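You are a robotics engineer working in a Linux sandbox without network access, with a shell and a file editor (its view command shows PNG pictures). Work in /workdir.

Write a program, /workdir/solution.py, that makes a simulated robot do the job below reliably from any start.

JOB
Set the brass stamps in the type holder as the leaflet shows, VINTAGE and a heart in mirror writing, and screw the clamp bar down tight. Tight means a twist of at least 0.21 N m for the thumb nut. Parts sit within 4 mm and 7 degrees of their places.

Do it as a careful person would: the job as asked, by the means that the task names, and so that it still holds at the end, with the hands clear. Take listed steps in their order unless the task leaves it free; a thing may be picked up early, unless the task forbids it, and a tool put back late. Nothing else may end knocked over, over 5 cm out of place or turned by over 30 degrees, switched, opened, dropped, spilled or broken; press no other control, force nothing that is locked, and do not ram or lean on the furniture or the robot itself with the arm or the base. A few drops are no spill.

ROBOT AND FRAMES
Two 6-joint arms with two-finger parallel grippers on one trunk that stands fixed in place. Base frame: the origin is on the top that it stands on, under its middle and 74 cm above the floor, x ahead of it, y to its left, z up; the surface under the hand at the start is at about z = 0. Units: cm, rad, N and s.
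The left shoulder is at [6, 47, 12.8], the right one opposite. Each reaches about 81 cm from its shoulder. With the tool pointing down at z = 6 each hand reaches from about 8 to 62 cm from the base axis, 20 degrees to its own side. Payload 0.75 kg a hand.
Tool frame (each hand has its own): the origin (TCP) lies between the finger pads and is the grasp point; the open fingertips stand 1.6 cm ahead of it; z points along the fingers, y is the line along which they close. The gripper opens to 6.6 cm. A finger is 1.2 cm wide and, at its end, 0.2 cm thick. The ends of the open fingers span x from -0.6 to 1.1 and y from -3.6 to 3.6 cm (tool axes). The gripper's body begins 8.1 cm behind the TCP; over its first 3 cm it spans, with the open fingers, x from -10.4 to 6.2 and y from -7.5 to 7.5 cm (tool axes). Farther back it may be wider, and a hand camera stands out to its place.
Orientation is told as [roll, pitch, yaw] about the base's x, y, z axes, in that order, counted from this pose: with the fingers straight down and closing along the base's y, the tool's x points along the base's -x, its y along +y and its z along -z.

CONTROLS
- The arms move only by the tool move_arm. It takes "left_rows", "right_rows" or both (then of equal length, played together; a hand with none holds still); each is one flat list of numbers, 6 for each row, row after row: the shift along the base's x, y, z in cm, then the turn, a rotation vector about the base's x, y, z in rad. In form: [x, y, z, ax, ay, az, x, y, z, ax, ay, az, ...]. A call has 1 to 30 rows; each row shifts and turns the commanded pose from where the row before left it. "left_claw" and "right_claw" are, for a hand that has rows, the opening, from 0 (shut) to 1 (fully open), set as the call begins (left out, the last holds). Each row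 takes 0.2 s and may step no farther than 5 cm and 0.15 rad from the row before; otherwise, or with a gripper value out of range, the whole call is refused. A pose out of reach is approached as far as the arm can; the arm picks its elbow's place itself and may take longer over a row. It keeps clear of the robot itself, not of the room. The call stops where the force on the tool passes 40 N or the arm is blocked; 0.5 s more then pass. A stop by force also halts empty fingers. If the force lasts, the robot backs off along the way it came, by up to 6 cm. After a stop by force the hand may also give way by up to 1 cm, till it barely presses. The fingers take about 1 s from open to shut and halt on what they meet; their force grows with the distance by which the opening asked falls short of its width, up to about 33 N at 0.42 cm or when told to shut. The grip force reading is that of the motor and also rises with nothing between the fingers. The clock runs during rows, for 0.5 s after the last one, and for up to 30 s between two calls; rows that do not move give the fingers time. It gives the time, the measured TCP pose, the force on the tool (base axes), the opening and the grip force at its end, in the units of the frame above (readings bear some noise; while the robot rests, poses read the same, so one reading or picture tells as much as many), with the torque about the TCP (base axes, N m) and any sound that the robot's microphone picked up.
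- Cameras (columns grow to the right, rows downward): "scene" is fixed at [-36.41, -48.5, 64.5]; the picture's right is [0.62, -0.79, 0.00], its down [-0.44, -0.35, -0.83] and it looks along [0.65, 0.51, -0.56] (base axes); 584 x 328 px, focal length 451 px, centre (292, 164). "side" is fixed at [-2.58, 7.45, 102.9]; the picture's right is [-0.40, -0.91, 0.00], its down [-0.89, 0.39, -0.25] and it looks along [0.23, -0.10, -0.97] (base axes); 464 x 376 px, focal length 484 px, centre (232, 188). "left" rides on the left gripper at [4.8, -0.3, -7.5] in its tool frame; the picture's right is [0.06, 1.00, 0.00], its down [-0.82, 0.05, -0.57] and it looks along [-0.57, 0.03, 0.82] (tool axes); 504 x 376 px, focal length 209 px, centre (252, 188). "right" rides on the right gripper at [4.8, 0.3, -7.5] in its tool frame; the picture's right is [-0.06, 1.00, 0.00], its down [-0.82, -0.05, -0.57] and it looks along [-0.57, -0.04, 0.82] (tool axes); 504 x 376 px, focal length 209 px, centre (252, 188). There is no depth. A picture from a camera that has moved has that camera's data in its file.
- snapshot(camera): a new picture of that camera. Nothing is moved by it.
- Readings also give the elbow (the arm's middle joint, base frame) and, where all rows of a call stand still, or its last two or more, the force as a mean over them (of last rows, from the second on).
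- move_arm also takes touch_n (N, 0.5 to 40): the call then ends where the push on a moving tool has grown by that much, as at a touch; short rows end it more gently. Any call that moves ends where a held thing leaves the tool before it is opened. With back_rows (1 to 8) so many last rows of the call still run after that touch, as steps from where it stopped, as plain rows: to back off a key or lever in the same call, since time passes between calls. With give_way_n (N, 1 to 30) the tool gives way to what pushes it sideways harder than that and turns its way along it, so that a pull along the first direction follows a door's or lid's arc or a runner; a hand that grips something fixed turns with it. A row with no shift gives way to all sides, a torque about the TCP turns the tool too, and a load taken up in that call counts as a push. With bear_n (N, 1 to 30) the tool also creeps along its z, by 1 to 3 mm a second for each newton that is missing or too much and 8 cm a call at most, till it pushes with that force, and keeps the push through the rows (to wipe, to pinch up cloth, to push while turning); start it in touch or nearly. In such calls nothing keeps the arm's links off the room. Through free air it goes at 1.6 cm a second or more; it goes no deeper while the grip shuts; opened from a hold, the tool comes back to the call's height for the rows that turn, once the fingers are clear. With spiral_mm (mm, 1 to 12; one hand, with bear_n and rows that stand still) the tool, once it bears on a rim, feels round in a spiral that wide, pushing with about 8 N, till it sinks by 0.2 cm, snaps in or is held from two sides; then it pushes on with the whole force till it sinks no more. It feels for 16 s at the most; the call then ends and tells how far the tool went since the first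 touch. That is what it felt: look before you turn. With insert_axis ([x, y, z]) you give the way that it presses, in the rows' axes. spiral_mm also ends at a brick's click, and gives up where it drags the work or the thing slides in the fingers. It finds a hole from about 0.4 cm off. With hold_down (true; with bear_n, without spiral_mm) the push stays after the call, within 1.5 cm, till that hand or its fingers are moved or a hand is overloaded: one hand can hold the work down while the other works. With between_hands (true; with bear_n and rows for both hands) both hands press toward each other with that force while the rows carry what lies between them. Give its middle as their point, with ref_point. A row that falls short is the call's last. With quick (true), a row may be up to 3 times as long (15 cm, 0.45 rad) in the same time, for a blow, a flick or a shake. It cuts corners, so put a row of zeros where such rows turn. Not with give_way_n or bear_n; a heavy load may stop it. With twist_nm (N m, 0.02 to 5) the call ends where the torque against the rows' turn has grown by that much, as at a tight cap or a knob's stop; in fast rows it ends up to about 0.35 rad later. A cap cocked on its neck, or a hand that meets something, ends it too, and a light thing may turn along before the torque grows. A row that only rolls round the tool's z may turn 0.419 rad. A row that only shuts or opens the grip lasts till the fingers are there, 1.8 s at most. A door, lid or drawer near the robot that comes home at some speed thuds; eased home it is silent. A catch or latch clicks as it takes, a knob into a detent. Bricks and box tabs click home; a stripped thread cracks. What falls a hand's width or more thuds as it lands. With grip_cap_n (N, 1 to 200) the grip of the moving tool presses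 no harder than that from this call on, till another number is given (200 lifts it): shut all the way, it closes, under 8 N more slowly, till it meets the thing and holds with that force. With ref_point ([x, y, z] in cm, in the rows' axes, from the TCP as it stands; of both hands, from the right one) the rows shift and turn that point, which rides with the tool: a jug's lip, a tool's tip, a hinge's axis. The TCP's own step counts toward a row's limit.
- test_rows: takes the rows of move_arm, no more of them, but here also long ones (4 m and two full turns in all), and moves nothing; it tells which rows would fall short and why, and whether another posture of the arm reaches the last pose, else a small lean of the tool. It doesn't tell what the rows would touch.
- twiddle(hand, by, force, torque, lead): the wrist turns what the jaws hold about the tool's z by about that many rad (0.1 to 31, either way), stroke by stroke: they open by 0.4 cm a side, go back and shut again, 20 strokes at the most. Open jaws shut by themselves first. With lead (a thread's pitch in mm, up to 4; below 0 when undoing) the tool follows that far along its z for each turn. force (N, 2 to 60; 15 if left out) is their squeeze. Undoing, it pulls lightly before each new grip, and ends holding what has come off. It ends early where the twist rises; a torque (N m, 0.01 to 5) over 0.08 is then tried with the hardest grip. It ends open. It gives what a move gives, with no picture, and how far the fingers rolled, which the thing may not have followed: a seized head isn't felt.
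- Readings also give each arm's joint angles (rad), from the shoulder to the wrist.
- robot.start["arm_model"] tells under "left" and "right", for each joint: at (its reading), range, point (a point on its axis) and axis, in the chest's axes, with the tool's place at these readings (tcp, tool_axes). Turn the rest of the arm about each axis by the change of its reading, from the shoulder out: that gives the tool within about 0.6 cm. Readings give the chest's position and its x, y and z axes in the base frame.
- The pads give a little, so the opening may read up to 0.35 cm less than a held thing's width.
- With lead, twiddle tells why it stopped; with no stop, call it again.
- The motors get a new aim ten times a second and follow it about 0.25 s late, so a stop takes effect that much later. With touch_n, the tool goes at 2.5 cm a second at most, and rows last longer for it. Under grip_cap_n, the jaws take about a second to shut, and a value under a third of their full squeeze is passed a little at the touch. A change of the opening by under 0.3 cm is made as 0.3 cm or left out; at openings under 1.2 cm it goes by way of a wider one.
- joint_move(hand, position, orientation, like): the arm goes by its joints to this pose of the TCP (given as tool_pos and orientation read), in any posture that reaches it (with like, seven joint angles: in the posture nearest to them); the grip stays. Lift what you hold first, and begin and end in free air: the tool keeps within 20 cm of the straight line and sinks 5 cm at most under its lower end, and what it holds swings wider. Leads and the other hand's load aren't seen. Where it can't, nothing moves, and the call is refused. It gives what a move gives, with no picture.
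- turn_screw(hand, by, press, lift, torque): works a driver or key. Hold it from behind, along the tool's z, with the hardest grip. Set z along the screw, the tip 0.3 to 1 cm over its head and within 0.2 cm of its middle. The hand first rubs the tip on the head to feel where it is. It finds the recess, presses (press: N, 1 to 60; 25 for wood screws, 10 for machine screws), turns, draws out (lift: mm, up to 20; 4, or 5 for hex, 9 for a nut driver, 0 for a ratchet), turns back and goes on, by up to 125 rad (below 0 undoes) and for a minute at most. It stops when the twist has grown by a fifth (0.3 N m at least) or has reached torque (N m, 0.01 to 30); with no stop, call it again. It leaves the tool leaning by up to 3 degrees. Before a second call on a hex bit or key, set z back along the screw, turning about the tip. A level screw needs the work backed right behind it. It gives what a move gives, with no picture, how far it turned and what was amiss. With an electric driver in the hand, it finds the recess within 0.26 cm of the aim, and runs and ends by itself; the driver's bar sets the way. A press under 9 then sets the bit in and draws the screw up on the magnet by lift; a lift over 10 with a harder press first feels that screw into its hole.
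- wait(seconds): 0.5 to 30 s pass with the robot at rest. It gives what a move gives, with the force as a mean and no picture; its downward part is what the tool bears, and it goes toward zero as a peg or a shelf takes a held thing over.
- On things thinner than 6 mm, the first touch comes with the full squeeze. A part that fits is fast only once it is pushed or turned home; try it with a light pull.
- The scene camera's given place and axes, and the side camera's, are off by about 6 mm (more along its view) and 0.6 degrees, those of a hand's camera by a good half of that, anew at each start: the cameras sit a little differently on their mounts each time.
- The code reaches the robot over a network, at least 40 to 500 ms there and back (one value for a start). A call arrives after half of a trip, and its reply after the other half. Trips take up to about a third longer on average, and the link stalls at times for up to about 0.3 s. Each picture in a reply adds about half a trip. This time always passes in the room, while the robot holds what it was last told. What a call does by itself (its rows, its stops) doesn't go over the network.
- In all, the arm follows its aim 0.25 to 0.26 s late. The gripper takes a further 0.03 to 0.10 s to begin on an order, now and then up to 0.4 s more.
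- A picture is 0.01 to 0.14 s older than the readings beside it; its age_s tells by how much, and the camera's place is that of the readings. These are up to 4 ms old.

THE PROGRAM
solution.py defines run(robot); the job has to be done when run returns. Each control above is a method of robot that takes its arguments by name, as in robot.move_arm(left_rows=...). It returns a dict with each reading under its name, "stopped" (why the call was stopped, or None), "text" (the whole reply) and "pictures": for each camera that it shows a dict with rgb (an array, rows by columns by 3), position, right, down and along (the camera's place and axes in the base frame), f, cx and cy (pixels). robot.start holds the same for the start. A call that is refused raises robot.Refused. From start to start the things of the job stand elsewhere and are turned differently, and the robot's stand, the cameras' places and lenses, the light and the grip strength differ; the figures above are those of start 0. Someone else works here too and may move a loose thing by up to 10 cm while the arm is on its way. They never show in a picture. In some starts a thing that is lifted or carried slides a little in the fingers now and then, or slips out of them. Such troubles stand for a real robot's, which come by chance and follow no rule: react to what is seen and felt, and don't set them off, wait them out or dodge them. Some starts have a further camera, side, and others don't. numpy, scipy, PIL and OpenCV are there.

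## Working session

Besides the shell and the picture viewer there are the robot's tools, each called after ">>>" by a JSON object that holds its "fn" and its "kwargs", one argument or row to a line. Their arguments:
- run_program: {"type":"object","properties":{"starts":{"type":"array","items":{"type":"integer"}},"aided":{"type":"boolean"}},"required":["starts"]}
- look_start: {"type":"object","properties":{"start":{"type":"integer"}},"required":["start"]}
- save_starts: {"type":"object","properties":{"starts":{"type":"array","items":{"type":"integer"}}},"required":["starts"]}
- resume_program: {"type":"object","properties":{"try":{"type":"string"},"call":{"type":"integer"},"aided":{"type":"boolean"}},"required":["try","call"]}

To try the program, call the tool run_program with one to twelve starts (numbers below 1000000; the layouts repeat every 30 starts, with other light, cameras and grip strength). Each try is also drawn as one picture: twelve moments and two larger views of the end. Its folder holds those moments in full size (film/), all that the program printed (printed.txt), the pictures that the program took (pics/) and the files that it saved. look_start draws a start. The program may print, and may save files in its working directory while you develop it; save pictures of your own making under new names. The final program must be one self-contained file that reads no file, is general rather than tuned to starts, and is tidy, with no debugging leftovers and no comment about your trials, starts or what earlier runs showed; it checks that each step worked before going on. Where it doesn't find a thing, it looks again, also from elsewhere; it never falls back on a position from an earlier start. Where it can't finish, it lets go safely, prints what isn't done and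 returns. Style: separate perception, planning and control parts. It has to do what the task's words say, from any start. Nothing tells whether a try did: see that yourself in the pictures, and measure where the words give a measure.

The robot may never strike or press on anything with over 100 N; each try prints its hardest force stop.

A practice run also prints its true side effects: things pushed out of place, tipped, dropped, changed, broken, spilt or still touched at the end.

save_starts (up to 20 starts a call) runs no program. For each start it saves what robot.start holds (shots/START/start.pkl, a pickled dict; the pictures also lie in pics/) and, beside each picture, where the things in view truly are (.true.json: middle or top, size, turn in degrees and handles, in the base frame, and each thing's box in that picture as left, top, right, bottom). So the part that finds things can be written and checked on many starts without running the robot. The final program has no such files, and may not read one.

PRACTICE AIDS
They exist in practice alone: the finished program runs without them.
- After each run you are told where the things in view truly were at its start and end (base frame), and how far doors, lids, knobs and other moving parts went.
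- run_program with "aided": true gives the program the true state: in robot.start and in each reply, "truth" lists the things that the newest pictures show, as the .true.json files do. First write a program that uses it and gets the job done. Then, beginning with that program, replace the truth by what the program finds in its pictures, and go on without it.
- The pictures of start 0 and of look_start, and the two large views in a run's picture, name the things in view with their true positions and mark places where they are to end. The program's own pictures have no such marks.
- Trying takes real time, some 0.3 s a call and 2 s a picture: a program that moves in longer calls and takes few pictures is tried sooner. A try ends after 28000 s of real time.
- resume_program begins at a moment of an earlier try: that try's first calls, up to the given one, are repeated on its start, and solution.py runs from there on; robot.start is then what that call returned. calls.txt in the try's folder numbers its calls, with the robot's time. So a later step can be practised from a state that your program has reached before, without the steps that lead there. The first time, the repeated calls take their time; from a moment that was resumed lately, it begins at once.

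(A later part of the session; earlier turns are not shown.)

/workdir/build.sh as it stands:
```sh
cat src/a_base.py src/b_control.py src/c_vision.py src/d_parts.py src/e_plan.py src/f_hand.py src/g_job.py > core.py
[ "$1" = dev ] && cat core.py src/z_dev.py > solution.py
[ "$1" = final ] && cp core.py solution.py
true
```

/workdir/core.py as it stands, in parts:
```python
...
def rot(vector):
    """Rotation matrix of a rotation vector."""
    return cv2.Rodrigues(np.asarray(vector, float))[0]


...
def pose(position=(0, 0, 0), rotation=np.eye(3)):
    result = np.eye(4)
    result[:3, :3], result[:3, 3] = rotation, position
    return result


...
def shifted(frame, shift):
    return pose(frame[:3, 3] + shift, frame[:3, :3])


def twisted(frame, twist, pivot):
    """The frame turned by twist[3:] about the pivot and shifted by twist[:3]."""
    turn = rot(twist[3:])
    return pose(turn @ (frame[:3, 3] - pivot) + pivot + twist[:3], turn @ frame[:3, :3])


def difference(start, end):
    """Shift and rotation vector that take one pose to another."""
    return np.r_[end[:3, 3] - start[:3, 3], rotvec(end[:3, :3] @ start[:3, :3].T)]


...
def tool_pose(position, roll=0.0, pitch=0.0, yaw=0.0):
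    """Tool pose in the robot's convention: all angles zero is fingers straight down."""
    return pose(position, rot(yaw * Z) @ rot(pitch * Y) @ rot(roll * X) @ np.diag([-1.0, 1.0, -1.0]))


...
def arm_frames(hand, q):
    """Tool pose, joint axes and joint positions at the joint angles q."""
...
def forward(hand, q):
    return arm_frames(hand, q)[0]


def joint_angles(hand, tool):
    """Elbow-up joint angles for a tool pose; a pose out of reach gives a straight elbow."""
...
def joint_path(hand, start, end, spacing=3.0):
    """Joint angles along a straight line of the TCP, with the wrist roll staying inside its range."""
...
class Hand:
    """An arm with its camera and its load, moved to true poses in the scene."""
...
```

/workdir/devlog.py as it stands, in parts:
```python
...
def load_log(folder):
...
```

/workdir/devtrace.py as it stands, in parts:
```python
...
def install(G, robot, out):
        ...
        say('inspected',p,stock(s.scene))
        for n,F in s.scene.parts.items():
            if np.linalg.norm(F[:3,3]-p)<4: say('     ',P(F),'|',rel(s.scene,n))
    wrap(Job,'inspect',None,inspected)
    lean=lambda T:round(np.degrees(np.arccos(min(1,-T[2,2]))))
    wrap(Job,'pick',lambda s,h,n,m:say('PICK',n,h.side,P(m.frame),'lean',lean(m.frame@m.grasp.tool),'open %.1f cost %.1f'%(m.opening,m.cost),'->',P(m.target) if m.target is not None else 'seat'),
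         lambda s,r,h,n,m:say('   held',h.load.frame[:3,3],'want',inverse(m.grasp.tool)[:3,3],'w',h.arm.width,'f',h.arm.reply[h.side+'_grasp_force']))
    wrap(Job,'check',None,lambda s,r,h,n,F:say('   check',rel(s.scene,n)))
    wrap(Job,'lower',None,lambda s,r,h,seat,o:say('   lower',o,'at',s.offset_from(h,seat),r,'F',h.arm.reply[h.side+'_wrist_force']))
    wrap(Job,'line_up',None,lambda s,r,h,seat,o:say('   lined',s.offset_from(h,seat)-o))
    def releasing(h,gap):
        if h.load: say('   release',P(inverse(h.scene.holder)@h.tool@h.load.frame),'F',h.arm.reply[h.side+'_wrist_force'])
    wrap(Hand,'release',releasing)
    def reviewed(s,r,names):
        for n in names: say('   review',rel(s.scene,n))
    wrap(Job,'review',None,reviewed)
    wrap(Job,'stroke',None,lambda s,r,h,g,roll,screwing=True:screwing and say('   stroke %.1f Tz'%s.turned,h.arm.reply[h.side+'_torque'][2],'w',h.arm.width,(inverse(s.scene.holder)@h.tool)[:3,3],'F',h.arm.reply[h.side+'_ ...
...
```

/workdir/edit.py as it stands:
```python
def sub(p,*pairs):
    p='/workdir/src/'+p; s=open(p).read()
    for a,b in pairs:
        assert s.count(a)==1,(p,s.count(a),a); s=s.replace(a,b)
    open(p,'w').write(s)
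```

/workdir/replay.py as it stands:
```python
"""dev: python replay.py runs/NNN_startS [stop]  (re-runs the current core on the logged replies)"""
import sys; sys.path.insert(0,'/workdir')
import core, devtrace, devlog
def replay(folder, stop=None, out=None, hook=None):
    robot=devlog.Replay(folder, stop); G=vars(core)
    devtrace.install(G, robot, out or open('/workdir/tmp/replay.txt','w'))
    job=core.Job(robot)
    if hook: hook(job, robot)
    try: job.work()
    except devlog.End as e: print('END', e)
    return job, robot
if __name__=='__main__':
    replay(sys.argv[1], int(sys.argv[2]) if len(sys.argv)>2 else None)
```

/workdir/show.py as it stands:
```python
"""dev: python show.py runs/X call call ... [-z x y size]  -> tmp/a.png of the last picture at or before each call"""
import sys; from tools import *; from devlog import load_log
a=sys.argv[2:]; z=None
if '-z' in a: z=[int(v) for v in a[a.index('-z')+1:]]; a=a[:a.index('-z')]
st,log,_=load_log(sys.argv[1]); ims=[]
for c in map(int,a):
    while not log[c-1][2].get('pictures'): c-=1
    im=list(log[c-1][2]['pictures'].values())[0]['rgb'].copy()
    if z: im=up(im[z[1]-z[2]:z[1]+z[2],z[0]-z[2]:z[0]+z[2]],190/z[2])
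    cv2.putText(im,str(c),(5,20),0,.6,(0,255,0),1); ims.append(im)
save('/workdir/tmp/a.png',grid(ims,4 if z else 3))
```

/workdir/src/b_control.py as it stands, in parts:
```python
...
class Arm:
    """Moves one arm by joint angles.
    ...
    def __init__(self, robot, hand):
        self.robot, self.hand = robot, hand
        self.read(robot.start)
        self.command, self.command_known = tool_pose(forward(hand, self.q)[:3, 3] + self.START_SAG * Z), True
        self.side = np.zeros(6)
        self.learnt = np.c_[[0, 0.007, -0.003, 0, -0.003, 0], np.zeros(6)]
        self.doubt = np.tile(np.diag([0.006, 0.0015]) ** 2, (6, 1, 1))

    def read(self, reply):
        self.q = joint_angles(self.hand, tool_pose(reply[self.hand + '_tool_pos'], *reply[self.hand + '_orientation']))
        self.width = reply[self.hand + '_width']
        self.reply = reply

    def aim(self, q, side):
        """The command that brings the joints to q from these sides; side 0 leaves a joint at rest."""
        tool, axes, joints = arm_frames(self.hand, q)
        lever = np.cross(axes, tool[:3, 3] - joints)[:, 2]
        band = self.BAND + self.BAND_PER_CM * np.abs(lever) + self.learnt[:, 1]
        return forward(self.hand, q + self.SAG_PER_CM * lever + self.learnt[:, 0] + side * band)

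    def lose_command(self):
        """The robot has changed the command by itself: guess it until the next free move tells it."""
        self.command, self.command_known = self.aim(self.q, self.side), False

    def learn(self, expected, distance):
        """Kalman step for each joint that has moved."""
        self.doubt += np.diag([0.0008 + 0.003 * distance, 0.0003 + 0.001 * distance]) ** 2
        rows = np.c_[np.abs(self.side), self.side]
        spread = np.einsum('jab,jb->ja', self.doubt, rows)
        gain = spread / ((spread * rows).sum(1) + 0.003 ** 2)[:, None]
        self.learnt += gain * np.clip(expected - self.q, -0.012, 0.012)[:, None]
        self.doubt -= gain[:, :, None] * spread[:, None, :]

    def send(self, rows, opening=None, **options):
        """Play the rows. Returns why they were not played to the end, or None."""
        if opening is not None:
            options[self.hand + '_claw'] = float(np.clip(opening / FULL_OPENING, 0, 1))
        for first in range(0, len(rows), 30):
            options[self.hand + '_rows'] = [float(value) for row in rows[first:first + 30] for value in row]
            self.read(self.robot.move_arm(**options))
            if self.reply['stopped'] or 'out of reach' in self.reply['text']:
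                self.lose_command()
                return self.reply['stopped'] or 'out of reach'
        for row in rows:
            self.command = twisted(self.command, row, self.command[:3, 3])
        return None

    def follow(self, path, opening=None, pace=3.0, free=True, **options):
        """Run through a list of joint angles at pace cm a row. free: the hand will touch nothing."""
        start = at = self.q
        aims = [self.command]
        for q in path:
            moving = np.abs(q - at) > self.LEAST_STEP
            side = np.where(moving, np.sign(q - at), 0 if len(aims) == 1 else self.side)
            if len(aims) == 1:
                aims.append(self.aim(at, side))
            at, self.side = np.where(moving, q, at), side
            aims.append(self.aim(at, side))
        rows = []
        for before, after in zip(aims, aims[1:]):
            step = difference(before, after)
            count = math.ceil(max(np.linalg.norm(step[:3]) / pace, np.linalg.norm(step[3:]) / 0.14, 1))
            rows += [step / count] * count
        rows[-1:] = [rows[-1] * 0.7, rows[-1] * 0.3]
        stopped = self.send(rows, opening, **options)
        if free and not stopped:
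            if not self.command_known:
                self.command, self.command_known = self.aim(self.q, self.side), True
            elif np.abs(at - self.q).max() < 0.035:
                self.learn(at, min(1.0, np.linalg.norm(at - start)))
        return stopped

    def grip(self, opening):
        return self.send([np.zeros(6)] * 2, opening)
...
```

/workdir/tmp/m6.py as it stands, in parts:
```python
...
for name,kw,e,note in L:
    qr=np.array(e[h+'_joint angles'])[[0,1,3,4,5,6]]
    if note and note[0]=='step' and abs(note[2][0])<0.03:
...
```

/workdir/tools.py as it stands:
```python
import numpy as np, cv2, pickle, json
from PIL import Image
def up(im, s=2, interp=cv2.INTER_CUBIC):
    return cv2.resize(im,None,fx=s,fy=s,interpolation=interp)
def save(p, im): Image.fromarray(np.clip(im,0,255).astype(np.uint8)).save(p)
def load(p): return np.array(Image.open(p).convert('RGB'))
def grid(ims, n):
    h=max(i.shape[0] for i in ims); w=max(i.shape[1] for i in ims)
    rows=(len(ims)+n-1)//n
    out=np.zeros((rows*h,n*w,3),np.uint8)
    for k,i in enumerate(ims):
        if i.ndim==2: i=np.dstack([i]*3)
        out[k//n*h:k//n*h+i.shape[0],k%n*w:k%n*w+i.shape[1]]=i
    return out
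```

```bash
cd /workdir && cat > tmp/r2.py <<'E'
import sys; sys.path.insert(0,'/workdir')
from replay import *
import numpy as np
np.set_printoptions(precision=3,suppress=True,linewidth=200)
calls=[int(a) for a in sys.argv[2:]]
def hook(job,robot):
    f=core.Hand.follow
    def g(s,path,**k):
        f(s,path,**k)
        if robot.i in calls:
            a=s.arm; print(robot.i,s.side[0],'q',a.q,'read',np.array(a.reply[s.side+'_joint angles'])[[0,1,3,4,5,6]],'cmd-q',((core.joint_angles(s.side,a.command)-a.q)*1e3).round(0),'learnt',(a.learnt.T*1e3).round(0).tolist(),'F',a.reply[s.side+'_wrist_force'],a.reply[s.side+'_torque'])
    core.Hand.follow=g
replay(sys.argv[1],max(calls)+1,hook=hook)
E
python tmp/r2.py runs/014_start30 277 285 287 289 295 297 388 421 428 436 | grep cmd | sed 's/  */ /g'; python - <<'E'
import sys; sys.path.insert(0,'/workdir')
from devlog import *
st,log,_=load_log('/workdir/runs/014_start30')
for i,l in enumerate(log[:440]):
    t=l[2]['text']
    ex=[x for x in t.split('\n') if not x.startswith(('left_','right_','clock','chest','taken'))]
    if ex and ex!=['']: print(i+1,ex)
E
```

```text
295 r q [0.871 0.322 1.582 0.011 1.205 2.629] read [0.871 0.321 1.585 0.012 1.203 2.627] cmd-q [ -2. -34. -13. 1. 13. 19.] learnt [[4.0, 5.0, -21.0, 1.0, 17.0, 13.0], [1.0, 3.0, 2.0, -2.0, 1.0, 0.0]] F [2.6, 3.6, -0.5] [0.0, 0.03, 0.06]
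297 r q [0.875 0.352 1.642 0.01 1.115 2.645] read [0.874 0.351 1.642 0.01 1.114 2.644] cmd-q [ 7. -3. -19. 2. 15. 17.] learnt [[3.0, 6.0, -22.0, 1.0, 18.0, 12.0], [0.0, 3.0, 2.0, -2.0, 1.0, 0.0]] F [1.1, 0.2, 1.7] [-0.01, 0.09, 0.0]
388 r q [ 1.287 0.651 1.134 0.018 1.318 -0.349] read [ 1.286 0.651 1.136 0.017 1.318 -0.351] cmd-q [ 1. -21. -44. -3. 18. 11.] learnt [[1.0, 9.0, -30.0, 1.0, 16.0, 10.0], [-1.0, 1.0, 1.0, -0.0, 0.0, -2.0]] F [-0.7, -2.4, -2.4] [0.04, -0.03, 0.01]
421 r q [0.96 0.553 1.382 0.786 0.872 1.682] read [0.962 0.553 1.381 0.787 0.871 1.681] cmd-q [ 9. -3. -70. -42. 36. 83.] learnt [[8.0, 8.0, -26.0, -2.0, 15.0, 18.0], [-3.0, -0.0, 1.0, 0.0, 1.0, -1.0]] F [-2.1, -3.9, 0.1] [0.03, -0.08, -0.03]
428 r q [0.975 0.64 1.38 0.838 0.803 1.601] read [0.976 0.641 1.379 0.84 0.803 1.6 ] cmd-q [ 5. -37. -51. -52. 35. 84.] learnt [[8.0, 8.0, -26.0, -2.0, 15.0, 18.0], [-3.0, -0.0, 1.0, 0.0, 1.0, -1.0]] F [1.3, 3.5, -2.0] [0.02, -0.02, -0.05]
436 r q [1.005 0.704 1.339 0.837 0.773 1.615] read [1.005 0.703 1.34 0.836 0.771 1.614] cmd-q [ 6. -10. -52. -42. 27. 77.] learnt [[8.0, 8.0, -26.0, -2.0, 15.0, 18.0], [-3.0, -0.0, 1.0, 0.0, 1.0, -1.0]] F [-2.3, -4.6, 1.2] [-0.01, 0.11, 0.08]
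1 ["left joints allow a turn about the tool's z of: [2.967, -2.967]"]
2 ["right joints allow a turn about the tool's z of: [2.967, -2.967]"]
3 ["left joints allow a turn about the tool's z of: [2.967, -2.967]"]
4 ["left joints allow a turn about the tool's z of: [2.967, -2.967]"]
6 ["left joints allow a turn about the tool's z of: [2.967, -2.967]"]
8 ["left joints allow a turn about the tool's z of: [2.967, -2.967]"]
10 ["left joints allow a turn about the tool's z of: [2.967, -2.967]"]
11 ["right joints allow a turn about the tool's z of: [2.967, -2.967]"]
12 ["right joints allow a turn about the tool's z of: [2.967, -2.967]"]
14 ["right joints allow a turn about the tool's z of: [2.967, -2.967]"]
16 ["right joints allow a turn about the tool's z of: [2.967, -2.967]"]
18 ["right joints allow a turn about the tool's z of: [2.967, -2.967]"]
19 ["left joints allow a turn about the tool's z of: [4.014, -1.92]"]
21 ["left joints allow a turn about the tool's z of: [3.491, -2.443]"]
23 ["left joints allow a turn about the tool's z of: [3.84, -2.094]"]
25 ["left joints allow a turn about the tool's z of: [4.189, -1.745]"]
27 ["left joints allow a turn about the tool's z of: [4.538, -1.571]"]
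29 ["left joints allow a turn about the tool's z of: [4.189, -1.745]"]
31 ["left joints allow a turn about the tool's z of: [4.014, -1.92]"]
33 ["left joints allow a turn about the tool's z of: [4.363, -1.745]"]
35 ["left joints allow a turn about the tool's z of: [2.618, -3.316]"]
37 ["left joints allow a turn about the tool's z of: [2.269, -3.84]"]
39 ["left joints allow a turn about the tool's z of: [5.411, -0.524]"]
41 ["left joints allow a turn about the tool's z of: [5.585, -0.349]"]
43 ["left joints allow a turn about the tool's z of: [2.967, -2.967]"]
44 ["right joints allow a turn about the tool's z of: [1.92, -4.014]"]
46 ["right joints allow a turn about the tool's z of: [2.443, -3.491]"]
48 ["right joints allow a turn about the tool's z of: [2.094, -3.84]"]
50 ["right joints allow a turn about the tool's z of: [1.745, -4.189]"]
52 ["right joints allow a turn about the tool's z of: [1.571, -4.538]"]
54 ["right joints allow a turn about the tool's z of: [1.745, -4.189]"]
56 ["right joints allow a turn about the tool's z of: [1.92, -4.014]"]
58 ["right joints allow a turn about the tool's z of: [1.745, -4.363]"]
60 ["right joints allow a turn about the tool's z of: [3.316, -2.618]"]
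62 ["right joints allow a turn about the tool's z of: [3.84, -2.269]"]
64 ["right joints allow a turn about the tool's z of: [0.524, -5.411]"]
66 ["right joints allow a turn about the tool's z of: [0.349, -5.585]"]
68 ["right joints allow a turn about the tool's z of: [2.967, -2.967]"]
69 ["left joints allow a turn about the tool's z of: [5.76, -0.175]"]
71 ["left joints allow a turn about the tool's z of: [4.189, -1.745]"]
73 ["left joints allow a turn about the tool's z of: [2.443, -3.491]"]
75 ["left joints allow a turn about the tool's z of: [0.873, -5.061]"]
77 ["left joints allow a turn about the tool's z of: [0.873, -5.061]"]
78 ["left joints allow a turn about the tool's z of: [4.363, -1.571]"]
79 ["left joints allow a turn about the tool's z of: [4.712, -1.222]"]
81 ["left joints allow a turn about the tool's z of: [3.84, -2.094]"]
83 ["left joints allow a turn about the tool's z of: [1.745, -4.189]"]
85 ["left joints allow a turn about the tool's z of: [0.698, -5.411]"]
87 ["left joints allow a turn about the tool's z of: [0.698, -5.236]"]
88 ["left joints allow a turn about the tool's z of: [4.014, -2.094]"]
89 ["left joints allow a turn about the tool's z of: [4.014, -1.92]"]
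91 ["left joints allow a turn about the tool's z of: [3.142, -2.793]"]
93 ["left joints allow a turn about the tool's z of: [0.873, -5.061]"]
95 ["left joints allow a turn about the tool's z of: [0.873, -5.061]"]
96 ["left joints allow a turn about the tool's z of: [2.793, -3.316]"]
97 ["left joints allow a turn about the tool's z of: [2.967, -2.967]"]
98 ["right joints allow a turn about the tool's z of: [4.363, -1.571]"]
100 ["right joints allow a turn about the tool's z of: [2.967, -2.967]"]
102 ["right joints allow a turn about the tool's z of: [1.222, -4.712]"]
104 ["right joints allow a turn about the tool's z of: [0.524, -5.411]"]
106 ["right joints allow a turn about the tool's z of: [0.524, -5.411]"]
107 ["right joints allow a turn about the tool's z of: [2.967, -2.967]"]
108 ["left joints allow a turn about the tool's z of: [0.698, -5.236]"]
110 ["left joints allow a turn about the tool's z of: [0.698, -5.236]"]
112 ["left joints allow a turn about the tool's z of: [0.698, -5.236]"]
113 ["left joints allow a turn about the tool's z of: [0.698, -5.236]"]
114 ["left joints allow a turn about the tool's z of: [0.698, -5.236]"]
115 ["left joints allow a turn about the tool's z of: [0.698, -5.236]"]
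116 ["left joints allow a turn about the tool's z of: [0.698, -5.236]"]
117 ["left joints allow a turn about the tool's z of: [0.698, -5.236]"]
119 ["left joints allow a turn about the tool's z of: [0.698, -5.236]"]
120 ["left joints allow a turn about the tool's z of: [0.873, -5.061]"]
122 ["left joints allow a turn about the tool's z of: [0.873, -5.061]"]
124 ["left joints allow a turn about the tool's z of: [0.873, -5.061]"]
125 ["left joints allow a turn about the tool's z of: [0.873, -5.061]"]
126 ["left joints allow a turn about the tool's z of: [0.873, -5.061]"]
128 ["left joints allow a turn about the tool's z of: [2.967, -3.142]"]
129 ["left joints allow a turn about the tool's z of: [2.967, -2.967]"]
130 ["right joints allow a turn about the tool's z of: [4.712, -1.222]"]
131 ["right joints allow a turn about the tool's z of: [5.061, -0.873]"]
133 ["right joints allow a turn about the tool's z of: [5.061, -0.873]"]
135 ["right joints allow a turn about the tool's z of: [5.061, -0.873]"]
136 ["right joints allow a turn about the tool's z of: [5.061, -0.873]"]
137 ["right joints allow a turn about the tool's z of: [5.061, -0.873]"]
139 ["right joints allow a turn about the tool's z of: [5.061, -0.873]"]
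140 ["right joints allow a turn about the tool's z of: [1.571, -4.363]"]
141 ["right joints allow a turn about the tool's z of: [0.349, -5.76]"]
143 ["right joints allow a turn about the tool's z of: [0.349, -5.76]"]
144 ["right joints allow a turn about the tool's z of: [0.349, -5.76]"]
146 ["right joints allow a turn about the tool's z of: [0.349, -5.76]"]
147 ["right joints allow a turn about the tool's z of: [0.349, -5.76]"]
148 ["right joints allow a turn about the tool's z of: [0.349, -5.76]"]
149 ["right joints allow a turn about the tool's z of: [0.349, -5.76]"]
150 ["right joints allow a turn about the tool's z of: [0.349, -5.76]"]
151 ["right joints allow a turn about the tool's z of: [0.349, -5.76]"]
152 ["right joints allow a turn about the tool's z of: [0.349, -5.76]"]
153 ["right joints allow a turn about the tool's z of: [0.349, -5.76]"]
154 ["right joints allow a turn about the tool's z of: [0.349, -5.76]"]
155 ["right joints allow a turn about the tool's z of: [0.349, -5.76]"]
157 ["right joints allow a turn about the tool's z of: [1.745, -4.363]"]
159 ["right joints allow a turn about the tool's z of: [1.745, -4.363]"]
161 ["right joints allow a turn about the tool's z of: [1.745, -4.363]"]
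162 ["right joints allow a turn about the tool's z of: [1.745, -4.363]"]
164 ["right joints allow a turn about the tool's z of: [1.745, -4.363]"]
165 ["right joints allow a turn about the tool's z of: [0.175, -5.76]"]
167 ["right joints allow a turn about the tool's z of: [0.175, -5.76]"]
168 ["right joints allow a turn about the tool's z of: [0.175, -5.76]"]
170 ["right joints allow a turn about the tool's z of: [0.175, -5.76]"]
171 ["right joints allow a turn about the tool's z of: [0.175, -5.76]"]
172 ["right joints allow a turn about the tool's z of: [0.349, -5.76]"]
173 ["right joints allow a turn about the tool's z of: [0.349, -5.76]"]
174 ["right joints allow a turn about the tool's z of: [0.349, -5.76]"]
175 ["right joints allow a turn about the tool's z of: [0.175, -5.76]"]
177 ["right joints allow a turn about the tool's z of: [1.745, -4.363]"]
179 ["right joints allow a turn about the tool's z of: [1.745, -4.363]"]
181 ["right joints allow a turn about the tool's z of: [1.745, -4.363]"]
182 ["right joints allow a turn about the tool's z of: [1.745, -4.363]"]
183 ["right joints allow a turn about the tool's z of: [4.887, -1.047]"]
185 ["right joints allow a turn about the tool's z of: [3.142, -2.793]"]
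187 ["right joints allow a turn about the tool's z of: [1.396, -4.538]"]
189 ["right joints allow a turn about the tool's z of: [0.698, -5.236]"]
191 ["right joints allow a turn about the tool's z of: [0.698, -5.236]"]
192 ["right joints allow a turn about the tool's z of: [1.745, -4.363]"]
194 ["right joints allow a turn about the tool's z of: [1.745, -4.189]"]
196 ["right joints allow a turn about the tool's z of: [1.745, -4.189]"]
197 ["right joints allow a turn about the tool's z of: [1.745, -4.189]"]
198 ["right joints allow a turn about the tool's z of: [4.887, -1.047]"]
200 ["right joints allow a turn about the tool's z of: [3.142, -2.793]"]
202 ["right joints allow a turn about the tool's z of: [1.396, -4.538]"]
204 ["right joints allow a turn about the tool's z of: [0.698, -5.236]"]
206 ["right joints allow a turn about the tool's z of: [0.698, -5.236]"]
207 ["right joints allow a turn about the tool's z of: [1.745, -4.363]"]
209 ["right joints allow a turn about the tool's z of: [1.745, -4.189]"]
211 ["right joints allow a turn about the tool's z of: [1.745, -4.189]"]
212 ["right joints allow a turn about the tool's z of: [1.745, -4.363]"]
213 ["right joints allow a turn about the tool's z of: [4.887, -1.047]"]
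215 ["right joints allow a turn about the tool's z of: [3.142, -2.793]"]
217 ["right joints allow a turn about the tool's z of: [1.396, -4.538]"]
219 ["right joints allow a turn about the tool's z of: [0.698, -5.236]"]
221 ["right joints allow a turn about the tool's z of: [0.698, -5.236]"]
222 ["right joints allow a turn about the tool's z of: [1.745, -4.363]"]
224 ["right joints allow a turn about the tool's z of: [1.745, -4.189]"]
226 ["right joints allow a turn about the tool's z of: [1.745, -4.189]"]
227 ["right joints allow a turn about the tool's z of: [1.745, -4.189]"]
228 ["right joints allow a turn about the tool's z of: [4.887, -1.047]"]
230 ["right joints allow a turn about the tool's z of: [3.142, -2.793]"]
232 ["right joints allow a turn about the tool's z of: [1.396, -4.538]"]
234 ["right joints allow a turn about the tool's z of: [0.698, -5.236]"]
236 ["right joints allow a turn about the tool's z of: [0.698, -5.236]"]
237 ["right joints allow a turn about the tool's z of: [1.745, -4.363]"]
239 ["right joints allow a turn about the tool's z of: [1.745, -4.363]"]
241 ["right joints allow a turn about the tool's z of: [1.745, -4.363]"]
242 ["right joints allow a turn about the tool's z of: [1.745, -4.189]"]
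243 ["right joints allow a turn about the tool's z of: [4.887, -1.047]"]
245 ["right joints allow a turn about the tool's z of: [3.142, -2.793]"]
247 ["right joints allow a turn about the tool's z of: [1.396, -4.538]"]
249 ["right joints allow a turn about the tool's z of: [0.698, -5.236]"]
251 ["right joints allow a turn about the tool's z of: [0.698, -5.236]"]
252 ["right joints allow a turn about the tool's z of: [1.745, -4.363]"]
254 ["right joints allow a turn about the tool's z of: [1.745, -4.189]"]
256 ["right joints allow a turn about the tool's z of: [1.745, -4.363]"]
257 ["right joints allow a turn about the tool's z of: [1.745, -4.363]"]
258 ["right joints allow a turn about the tool's z of: [1.745, -4.363]"]
260 ["right joints allow a turn about the tool's z of: [1.745, -4.363]"]
261 ["right joints allow a turn about the tool's z of: [0.175, -5.76]"]
263 ["right joints allow a turn about the tool's z of: [0.349, -5.76]"]
264 ["right joints allow a turn about the tool's z of: [0.349, -5.76]"]
266 ["right joints allow a turn about the tool's z of: [0.175, -5.76]"]
267 ["right joints allow a turn about the tool's z of: [0.175, -5.76]"]
268 ["right joints allow a turn about the tool's z of: [0.349, -5.76]"]
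269 ["right joints allow a turn about the tool's z of: [0.349, -5.76]"]
270 ["right joints allow a turn about the tool's z of: [0.175, -5.76]"]
271 ["right joints allow a turn about the tool's z of: [0.349, -5.76]"]
272 ["right joints allow a turn about the tool's z of: [0.349, -5.76]"]
273 ["right joints allow a turn about the tool's z of: [0.349, -5.76]"]
274 ["right joints allow a turn about the tool's z of: [0.349, -5.76]"]
276 ["right joints allow a turn about the tool's z of: [0.349, -5.585]"]
278 ["right joints allow a turn about the tool's z of: [0.349, -5.585]"]
280 ["right joints allow a turn about the tool's z of: [0.349, -5.585]"]
281 ["right joints allow a turn about the tool's z of: [0.349, -5.585]"]
283 ["right joints allow a turn about the tool's z of: [0.349, -5.585]", 'stopped in row 4 (right hand): the held thing left the tool; the commanded pose is now the measured one']
284 ["right joints allow a turn about the tool's z of: [0.349, -5.585]"]
285 ["right joints allow a turn about the tool's z of: [3.84, -2.094]"]
286 ["right joints allow a turn about the tool's z of: [4.363, -1.571]"]
288 ["right joints allow a turn about the tool's z of: [2.967, -2.967]"]
290 ["right joints allow a turn about the tool's z of: [1.396, -4.712]"]
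292 ["right joints allow a turn about the tool's z of: [0.524, -5.411]"]
294 ["right joints allow a turn about the tool's z of: [0.524, -5.411]"]
295 ["right joints allow a turn about the tool's z of: [0.349, -5.585]"]
297 ["right joints allow a turn about the tool's z of: [0.349, -5.585]"]
299 ["right joints allow a turn about the tool's z of: [0.349, -5.585]"]
300 ["right joints allow a turn about the tool's z of: [0.349, -5.585]"]
301 ["right joints allow a turn about the tool's z of: [0.349, -5.585]"]
302 ["right joints allow a turn about the tool's z of: [0.349, -5.585]"]
304 ["right joints allow a turn about the tool's z of: [0.349, -5.585]"]
305 ["right joints allow a turn about the tool's z of: [3.316, -2.618]"]
307 ["right joints allow a turn about the tool's z of: [3.316, -2.618]"]
308 ["right joints allow a turn about the tool's z of: [3.316, -2.618]"]
310 ["right joints allow a turn about the tool's z of: [3.316, -2.618]"]
311 ["right joints allow a turn about the tool's z of: [3.316, -2.618]"]
312 ["right joints allow a turn about the tool's z of: [3.316, -2.618]"]
313 ["right joints allow a turn about the tool's z of: [3.316, -2.618]"]
314 ["right joints allow a turn about the tool's z of: [3.316, -2.618]"]
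315 ["right joints allow a turn about the tool's z of: [3.316, -2.618]"]
316 ["right joints allow a turn about the tool's z of: [3.316, -2.618]"]
317 ["right joints allow a turn about the tool's z of: [3.316, -2.618]"]
319 ["right joints allow a turn about the tool's z of: [1.92, -4.014]"]
321 ["right joints allow a turn about the tool's z of: [1.92, -4.014]"]
323 ["right joints allow a turn about the tool's z of: [1.92, -4.014]"]
324 ["right joints allow a turn about the tool's z of: [1.92, -4.014]"]
326 ["right joints allow a turn about the tool's z of: [1.92, -4.014]"]
327 ["right joints allow a turn about the tool's z of: [3.316, -2.618]"]
329 ["right joints allow a turn about the tool's z of: [3.316, -2.618]"]
330 ["right joints allow a turn about the tool's z of: [3.316, -2.618]"]
332 ["right joints allow a turn about the tool's z of: [3.316, -2.618]"]
333 ["right joints allow a turn about the tool's z of: [3.316, -2.618]"]
334 ["right joints allow a turn about the tool's z of: [3.316, -2.618]"]
335 ["right joints allow a turn about the tool's z of: [3.316, -2.618]"]
336 ["right joints allow a turn about the tool's z of: [3.316, -2.618]"]
337 ["right joints allow a turn about the tool's z of: [3.316, -2.618]"]
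338 ["right joints allow a turn about the tool's z of: [3.316, -2.618]"]
339 ["right joints allow a turn about the tool's z of: [3.316, -2.618]"]
340 ["right joints allow a turn about the tool's z of: [3.316, -2.618]"]
341 ["right joints allow a turn about the tool's z of: [3.316, -2.618]"]
343 ["right joints allow a turn about the tool's z of: [4.712, -1.222]"]
345 ["right joints allow a turn about the tool's z of: [4.712, -1.396]"]
347 ["right joints allow a turn about the tool's z of: [4.712, -1.396]"]
348 ["right joints allow a turn about the tool's z of: [4.712, -1.396]"]
349 ["right joints allow a turn about the tool's z of: [4.712, -1.396]"]
350 ["right joints allow a turn about the tool's z of: [4.712, -1.396]"]
351 ["right joints allow a turn about the tool's z of: [4.712, -1.396]"]
352 ["right joints allow a turn about the tool's z of: [4.712, -1.396]"]
353 ["right joints allow a turn about the tool's z of: [4.712, -1.396]"]
355 ["right joints allow a turn about the tool's z of: [4.712, -1.396]"]
356 ["right joints allow a turn about the tool's z of: [3.316, -2.618]"]
358 ["right joints allow a turn about the tool's z of: [3.316, -2.618]"]
359 ["right joints allow a turn about the tool's z of: [3.316, -2.618]"]
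361 ["right joints allow a turn about the tool's z of: [3.316, -2.618]"]
362 ["right joints allow a turn about the tool's z of: [3.316, -2.618]"]
363 ["right joints allow a turn about the tool's z of: [3.316, -2.618]"]
364 ["right joints allow a turn about the tool's z of: [3.316, -2.618]"]
365 ["right joints allow a turn about the tool's z of: [3.316, -2.618]"]
366 ["right joints allow a turn about the tool's z of: [3.316, -2.618]"]
367 ["right joints allow a turn about the tool's z of: [3.316, -2.618]"]
368 ["right joints allow a turn about the tool's z of: [3.316, -2.618]"]
369 ["right joints allow a turn about the tool's z of: [3.316, -2.618]"]
370 ["right joints allow a turn about the tool's z of: [3.316, -2.618]"]
371 ["right joints allow a turn about the tool's z of: [3.316, -2.618]"]
373 ["right joints allow a turn about the tool's z of: [5.236, -0.698]"]
375 ["right joints allow a turn about the tool's z of: [5.236, -0.698]"]
377 ["right joints allow a turn about the tool's z of: [5.236, -0.698]"]
378 ["right joints allow a turn about the tool's z of: [5.236, -0.698]"]
379 ["right joints allow a turn about the tool's z of: [5.236, -0.698]"]
381 ["right joints allow a turn about the tool's z of: [5.236, -0.698]"]
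382 ["right joints allow a turn about the tool's z of: [3.316, -2.618]"]
384 ["right joints allow a turn about the tool's z of: [3.316, -2.618]"]
385 ["right joints allow a turn about the tool's z of: [3.316, -2.618]"]
387 ["right joints allow a turn about the tool's z of: [3.316, -2.618]"]
388 ["right joints allow a turn about the tool's z of: [3.316, -2.618]"]
389 ["right joints allow a turn about the tool's z of: [3.316, -2.618]"]
390 ["right joints allow a turn about the tool's z of: [3.316, -2.618]"]
391 ["right joints allow a turn about the tool's z of: [3.316, -2.618]"]
392 ["right joints allow a turn about the tool's z of: [3.316, -2.618]"]
394 ["right joints allow a turn about the tool's z of: [2.967, -2.967]"]
395 ["left joints allow a turn about the tool's z of: [2.618, -3.316]"]
397 ["left joints allow a turn about the tool's z of: [2.618, -3.316]"]
399 ["left joints allow a turn about the tool's z of: [2.618, -3.316]"]
400 ["left joints allow a turn about the tool's z of: [2.618, -3.316]"]
401 ["left joints allow a turn about the tool's z of: [2.618, -3.316]"]
402 ["left joints allow a turn about the tool's z of: [2.618, -3.316]"]
403 ["left joints allow a turn about the tool's z of: [2.618, -3.316]"]
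404 ["left joints allow a turn about the tool's z of: [2.618, -3.316]"]
405 ["left joints allow a turn about the tool's z of: [2.618, -3.316]"]
407 ["left joints allow a turn about the tool's z of: [2.618, -3.316]"]
408 ["left joints allow a turn about the tool's z of: [4.538, -1.396]", 'stopped in row 18 (left hand): the held thing left the tool; the commanded pose is now the measured one']
409 ["left joints allow a turn about the tool's z of: [4.538, -1.396]"]
410 ["left joints allow a turn about the tool's z of: [4.887, -1.222]"]
412 ["left joints allow a turn about the tool's z of: [3.142, -2.793]"]
414 ["left joints allow a turn about the tool's z of: [1.571, -4.538]"]
416 ["left joints allow a turn about the tool's z of: [0.0, -5.934]"]
418 ["left joints allow a turn about the tool's z of: [0.0, -5.934]"]
419 ["left joints allow a turn about the tool's z of: [2.618, -3.491]"]
420 ["left joints allow a turn about the tool's z of: [2.967, -2.967]"]
421 ["right joints allow a turn about the tool's z of: [1.222, -4.712]"]
423 ["right joints allow a turn about the tool's z of: [1.396, -4.538]"]
424 ["right joints allow a turn about the tool's z of: [1.396, -4.538]"]
425 ["right joints allow a turn about the tool's z of: [1.396, -4.538]"]
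426 ["right joints allow a turn about the tool's z of: [1.396, -4.538]"]
427 ["right joints allow a turn about the tool's z of: [1.396, -4.538]"]
428 ["right joints allow a turn about the tool's z of: [1.396, -4.538]"]
430 ["right joints allow a turn about the tool's z of: [1.396, -4.538]"]
431 ["right joints allow a turn about the tool's z of: [1.396, -4.538]"]
432 ["right joints allow a turn about the tool's z of: [1.396, -4.538]"]
433 ["right joints allow a turn about the tool's z of: [1.396, -4.538]"]
434 ["right joints allow a turn about the tool's z of: [1.396, -4.538]"]
435 ["right joints allow a turn about the tool's z of: [1.396, -4.538]"]
436 ["right joints allow a turn about the tool's z of: [1.396, -4.538]"]
437 ["right joints allow a turn about the tool's z of: [1.396, -4.538]"]
438 ["right joints allow a turn about the tool's z of: [1.396, -4.712]"]
439 ["right joints allow a turn about the tool's z of: [2.967, -2.967]"]
440 ["left joints allow a turn about the tool's z of: [4.887, -1.222]"]
```

```bash
cd /workdir && cat > tmp/r3.py <<'E'
import sys; sys.path.insert(0,'/workdir')
from core import *; from devlog import *
import pickle,glob
np.set_printoptions(precision=0,suppress=True,linewidth=200)
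def series(folder,hand):
    """exact command track from the rows (unknown constant error after each stop)"""
    st,log,_=pickle.load(open(folder+'/log.pkl','rb'))
    rd=lambda r:joint_angles(hand,tool_pose(r[hand+'_tool_pos'],*r[hand+'_orientation']))
    C=tool_pose(forward(hand,rd(st))[:3,3]+.85*Z); out=[]
    for i,(n,kw,e,_) in enumerate(log):
        if n!='move_arm' or hand+'_rows' not in kw: continue
        for row in np.reshape(kw[hand+'_rows'],(-1,6)): C=twisted(C,row,C[:3,3])
        if e['stopped']: C=forward(hand,rd(e))
        out.append((i+1,rd(e),joint_angles(hand,C)-rd(e),bool(e['stopped'])))
    return out
if __name__=='__main__':
  for f,h in (('runs/014_start30','right'),('runs/014_start30','left'),('runs/014_start34','right')):
    o=series(f,h); print(f,h)
    for k in range(0,len(o),30):
        seg=o[k:k+30]; print('  ',seg[0][0],np.median([s[2] for s in seg],0)*1e3,any(s[3] for s in seg))
E
python tmp/r3.py
```

```text
runs/014_start30 right
   2 [  1.  -8. -13.  -1.  -4.  10.] False
   137 [  2. -18.   6.   4.  -8.   9.] False
   177 [-1. -8. -4.  1.  2.  6.] False
   227 [  5. -20. -12.   2.  11.   9.] False
   272 [  1. -15.  -1.  -0.   1.   5.] True
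   315 [  3. -23.  36.  -2. -53.   0.] False
   355 [  3. -39.  45.   0. -63.   2.] False
   394 [  9. -17. -26. -48.  18.  56.] False
   499 [ 19. -25.  13. -35. -20.  41.] False
   659 [ 19. -19.  11. -39. -15.  41.] False
   786 [ 11. -37.  20. -16. -39.  22.] False
runs/014_start30 left
   1 [  1.  -7. -15.   0.   2.  -5.] False
   88 [  3. -13.  -8.  -4.  -2.  -4.] False
   404 [  0.  -8.  12.   4. -18. -11.] True
   474 [ -2.  -6.  13.  11. -17.  -8.] False
   579 [  4.  -9.  10.   8. -15.  -3.] False
   686 [  2. -13.  19.  10. -13.  -7.] False
   767 [  9. -18.  26.  -5. -26.  -1.] False
runs/014_start34 right
   2 [ -2.  -2. -20.   0.   1.   5.] False
   118 [ -4.  -8. -15.  -1.   4.   3.] False
   182 [ -3. -12.  -9.   2.   4.   5.] False
   228 [  1. -13.  -5.  -1.   6.   5.] False
   298 [  2. -11.  -6.  -3.   5.   3.] False
   364 [  2. -26.  -6.  -2.   2.   4.] False
   554 [  8. -16. -16.  -1.   2.  13.] False
```

```bash
cd /workdir && python - <<'E'
from edit import sub
s=open('src/b_control.py').read()
sub('b_control.py',
(s[s.index('    def lose_command'):s.index('    def send')],'''    def lose_command(self):
        """The robot has changed the command by itself: guess it, and let the next free moves correct the guess."""
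        self.command = self.aim(self.q, np.zeros(6))
        self.doubt[12:, 12:] += np.diag(np.repeat([0.6, 0.03], 3)) ** 2

    def learn(self, expected, distance):
        """Kalman step for the joints' offsets and bands, and for the command (its place, and its turn in tool axes)."""
        tool, axes, joints = arm_frames(self.hand, self.q)
        jacobian = np.hstack([np.cross(axes, tool[:3, 3] - joints), axes @ tool[:3, :3]]).T
        rows = np.abs(self.side)[:, None] * np.hstack([np.eye(6), np.diag(self.side), -np.linalg.pinv(jacobian)])
        self.doubt += np.diag(np.repeat([0.0008 + 0.003 * distance, 0.0003 + 0.001 * distance, 0], 6)) ** 2
        spread = rows @ self.doubt @ rows.T + np.eye(6) * 0.003 ** 2
        gain, limit = self.doubt @ rows.T @ np.linalg.inv(spread), 2.5 * np.sqrt(np.diag(spread))
        step = gain @ np.clip(expected - self.q, -limit, limit)
        self.doubt -= gain @ rows @ self.doubt
        self.learnt += step[:12].reshape(2, 6).T
        self.command = pose(self.command[:3, 3] + step[12:15], self.command[:3, :3] @ rot(step[15:]))

'''),
('''        self.command, self.command_known = tool_pose(forward(hand, self.q)[:3, 3] + self.START_SAG * Z), True
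''','''        self.command = tool_pose(forward(hand, self.q)[:3, 3] + self.START_SAG * Z)
'''),
('''np.tile(np.diag([0.006, 0.0015]) ** 2, (6, 1, 1))''','''np.diag(np.repeat([0.006, 0.0015, 0.25, 0.002], [6, 6, 3, 3])) ** 2'''),
(s[s.index('            if not self.command_known'):s.index('        return stopped\n\n    def grip')],'''            self.learn(at, min(1.0, np.linalg.norm(at - start)))
'''))
E
sh build.sh; cat > tmp/s1.py <<'E'
import sys; sys.path.insert(0,'/workdir')
from core import *
from scipy.spatial.transform import Rotation as Ro
np.set_printoptions(precision=1,suppress=True,linewidth=200)
rng=np.random.default_rng(0); h='right'
class Sim:
    def __init__(s): s.C=tool_pose((31,-15,23)); s.q=joint_angles(h,shifted(s.C,-.85*Z)); s.start=s.rep()
    def rep(s):
        T=forward(h,s.q); return {h+'_tool_pos':T[:3,3].round(2),h+'_orientation':Ro.from_matrix(T[:3,:3]@np.diag([-1,1,-1])).as_euler('xyz').round(3),h+'_width':6.6,'stopped':None,'text':''}
    def move_arm(s,**k):
        for r in np.reshape(k[h+'_rows'],(-1,6)):
            s.C=twisted(s.C,r,s.C[:3,3]); qc=joint_angles(h,s.C); t,ax,j=arm_frames(h,qc); lv=np.cross(ax,t[:3,3]-j)[:,2]
            m=qc-Arm.SAG_PER_CM*lv*1.1-[0,.007,-.003,0,-.003,0]+rng.normal(0,.001,6); b=(Arm.BAND+Arm.BAND_PER_CM*abs(lv))*1.15; s.q=np.clip(s.q,m-b,m+b)
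        return s.rep()
S=Sim(); a=Arm(S,h)
for k in range(14):
    if k==6: S.C=twisted(S.C,np.array([.4,-.3,-.6,.03,.03,-.03]),S.C[:3,3]); a.lose_command()
    T=tool_pose((rng.uniform(20,34),rng.uniform(-30,0),9),0,rng.choice([0,-.5]),rng.uniform(-1.5,2.5)); e=[]
    for i in range(3): a.follow(joint_path(h,a.q,joint_angles(h,T))); e.append(np.linalg.norm(difference(T,forward(h,a.q))[:3])*10)
    print(k,np.array(e),'cmd err',difference(S.C,a.command)*[10,10,10,1e3,1e3,1e3])
E
python tmp/s1.py; python show.py runs/014_start31 385 387 -z 252 150 80; cp tmp/a.png tmp/b.png;  python show.py runs/014_start32 383 385 -z 252 150 80; cp tmp/a.png tmp/c.png; python show.py runs/014_start35 536 539 542 545 -z 252 150 80; python -c "
from tools import *
save('tmp/a.png',np.vstack([np.hstack([load('tmp/b.png')[:,:760],load('tmp/c.png')[:,:760]]),load('tmp/a.png')]))"
```

```text
0 [0.4 1.2 1. ] cmd err [ 0.2  0.4 -0.1 -0.1  0.1 -0. ]
1 [1.3 0.6 0.5] cmd err [ 0.   0.4 -0.1 -0.3 -0.2  0. ]
2 [0.7 1.4 0.1] cmd err [-0.   0.2 -0.1  0.3 -0.1 -0. ]
3 [1.1 0.5 0.4] cmd err [-0.   0.3 -0.1  0.3 -0.1 -0. ]
4 [0.7 0.4 0.4] cmd err [ 0.2  0.2 -0.1  0.1 -0.1 -0. ]
5 [1.  0.4 0.4] cmd err [ 0.1  0.2 -0.3  0.  -0.3 -0.1]
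6 [7.9 0.8 0.3] cmd err [ 0.1  0.9  0.7 -0.7 -3.9  6.7]
7 [0.7 0.4 0.4] cmd err [-0.4  0.5  0.  -2.  -2.1  5.1]
8 [0.7 0.3 0.3] cmd err [-0.2  0.2  0.2 -0.3  0.1  4.2]
9 [0.1 0.3 0.4] cmd err [-0.1  0.1  0.4 -1.6 -1.1  3.3]
10 [1.5 0.9 0.3] cmd err [-0.  -0.   0.2 -0.9  1.8  3.2]
11 [0.7 0.7 0.7] cmd err [ 0.  -0.1  0.3 -0.4 -0.4  3.8]
12 [1.  0.5 0.5] cmd err [ 0.  -0.1  0.4  1.3 -1.7  3.1]
13 [0.3 0.3 0.3] cmd err [ 0.  -0.1  0.4 -0.5  0.1  3.8]
```

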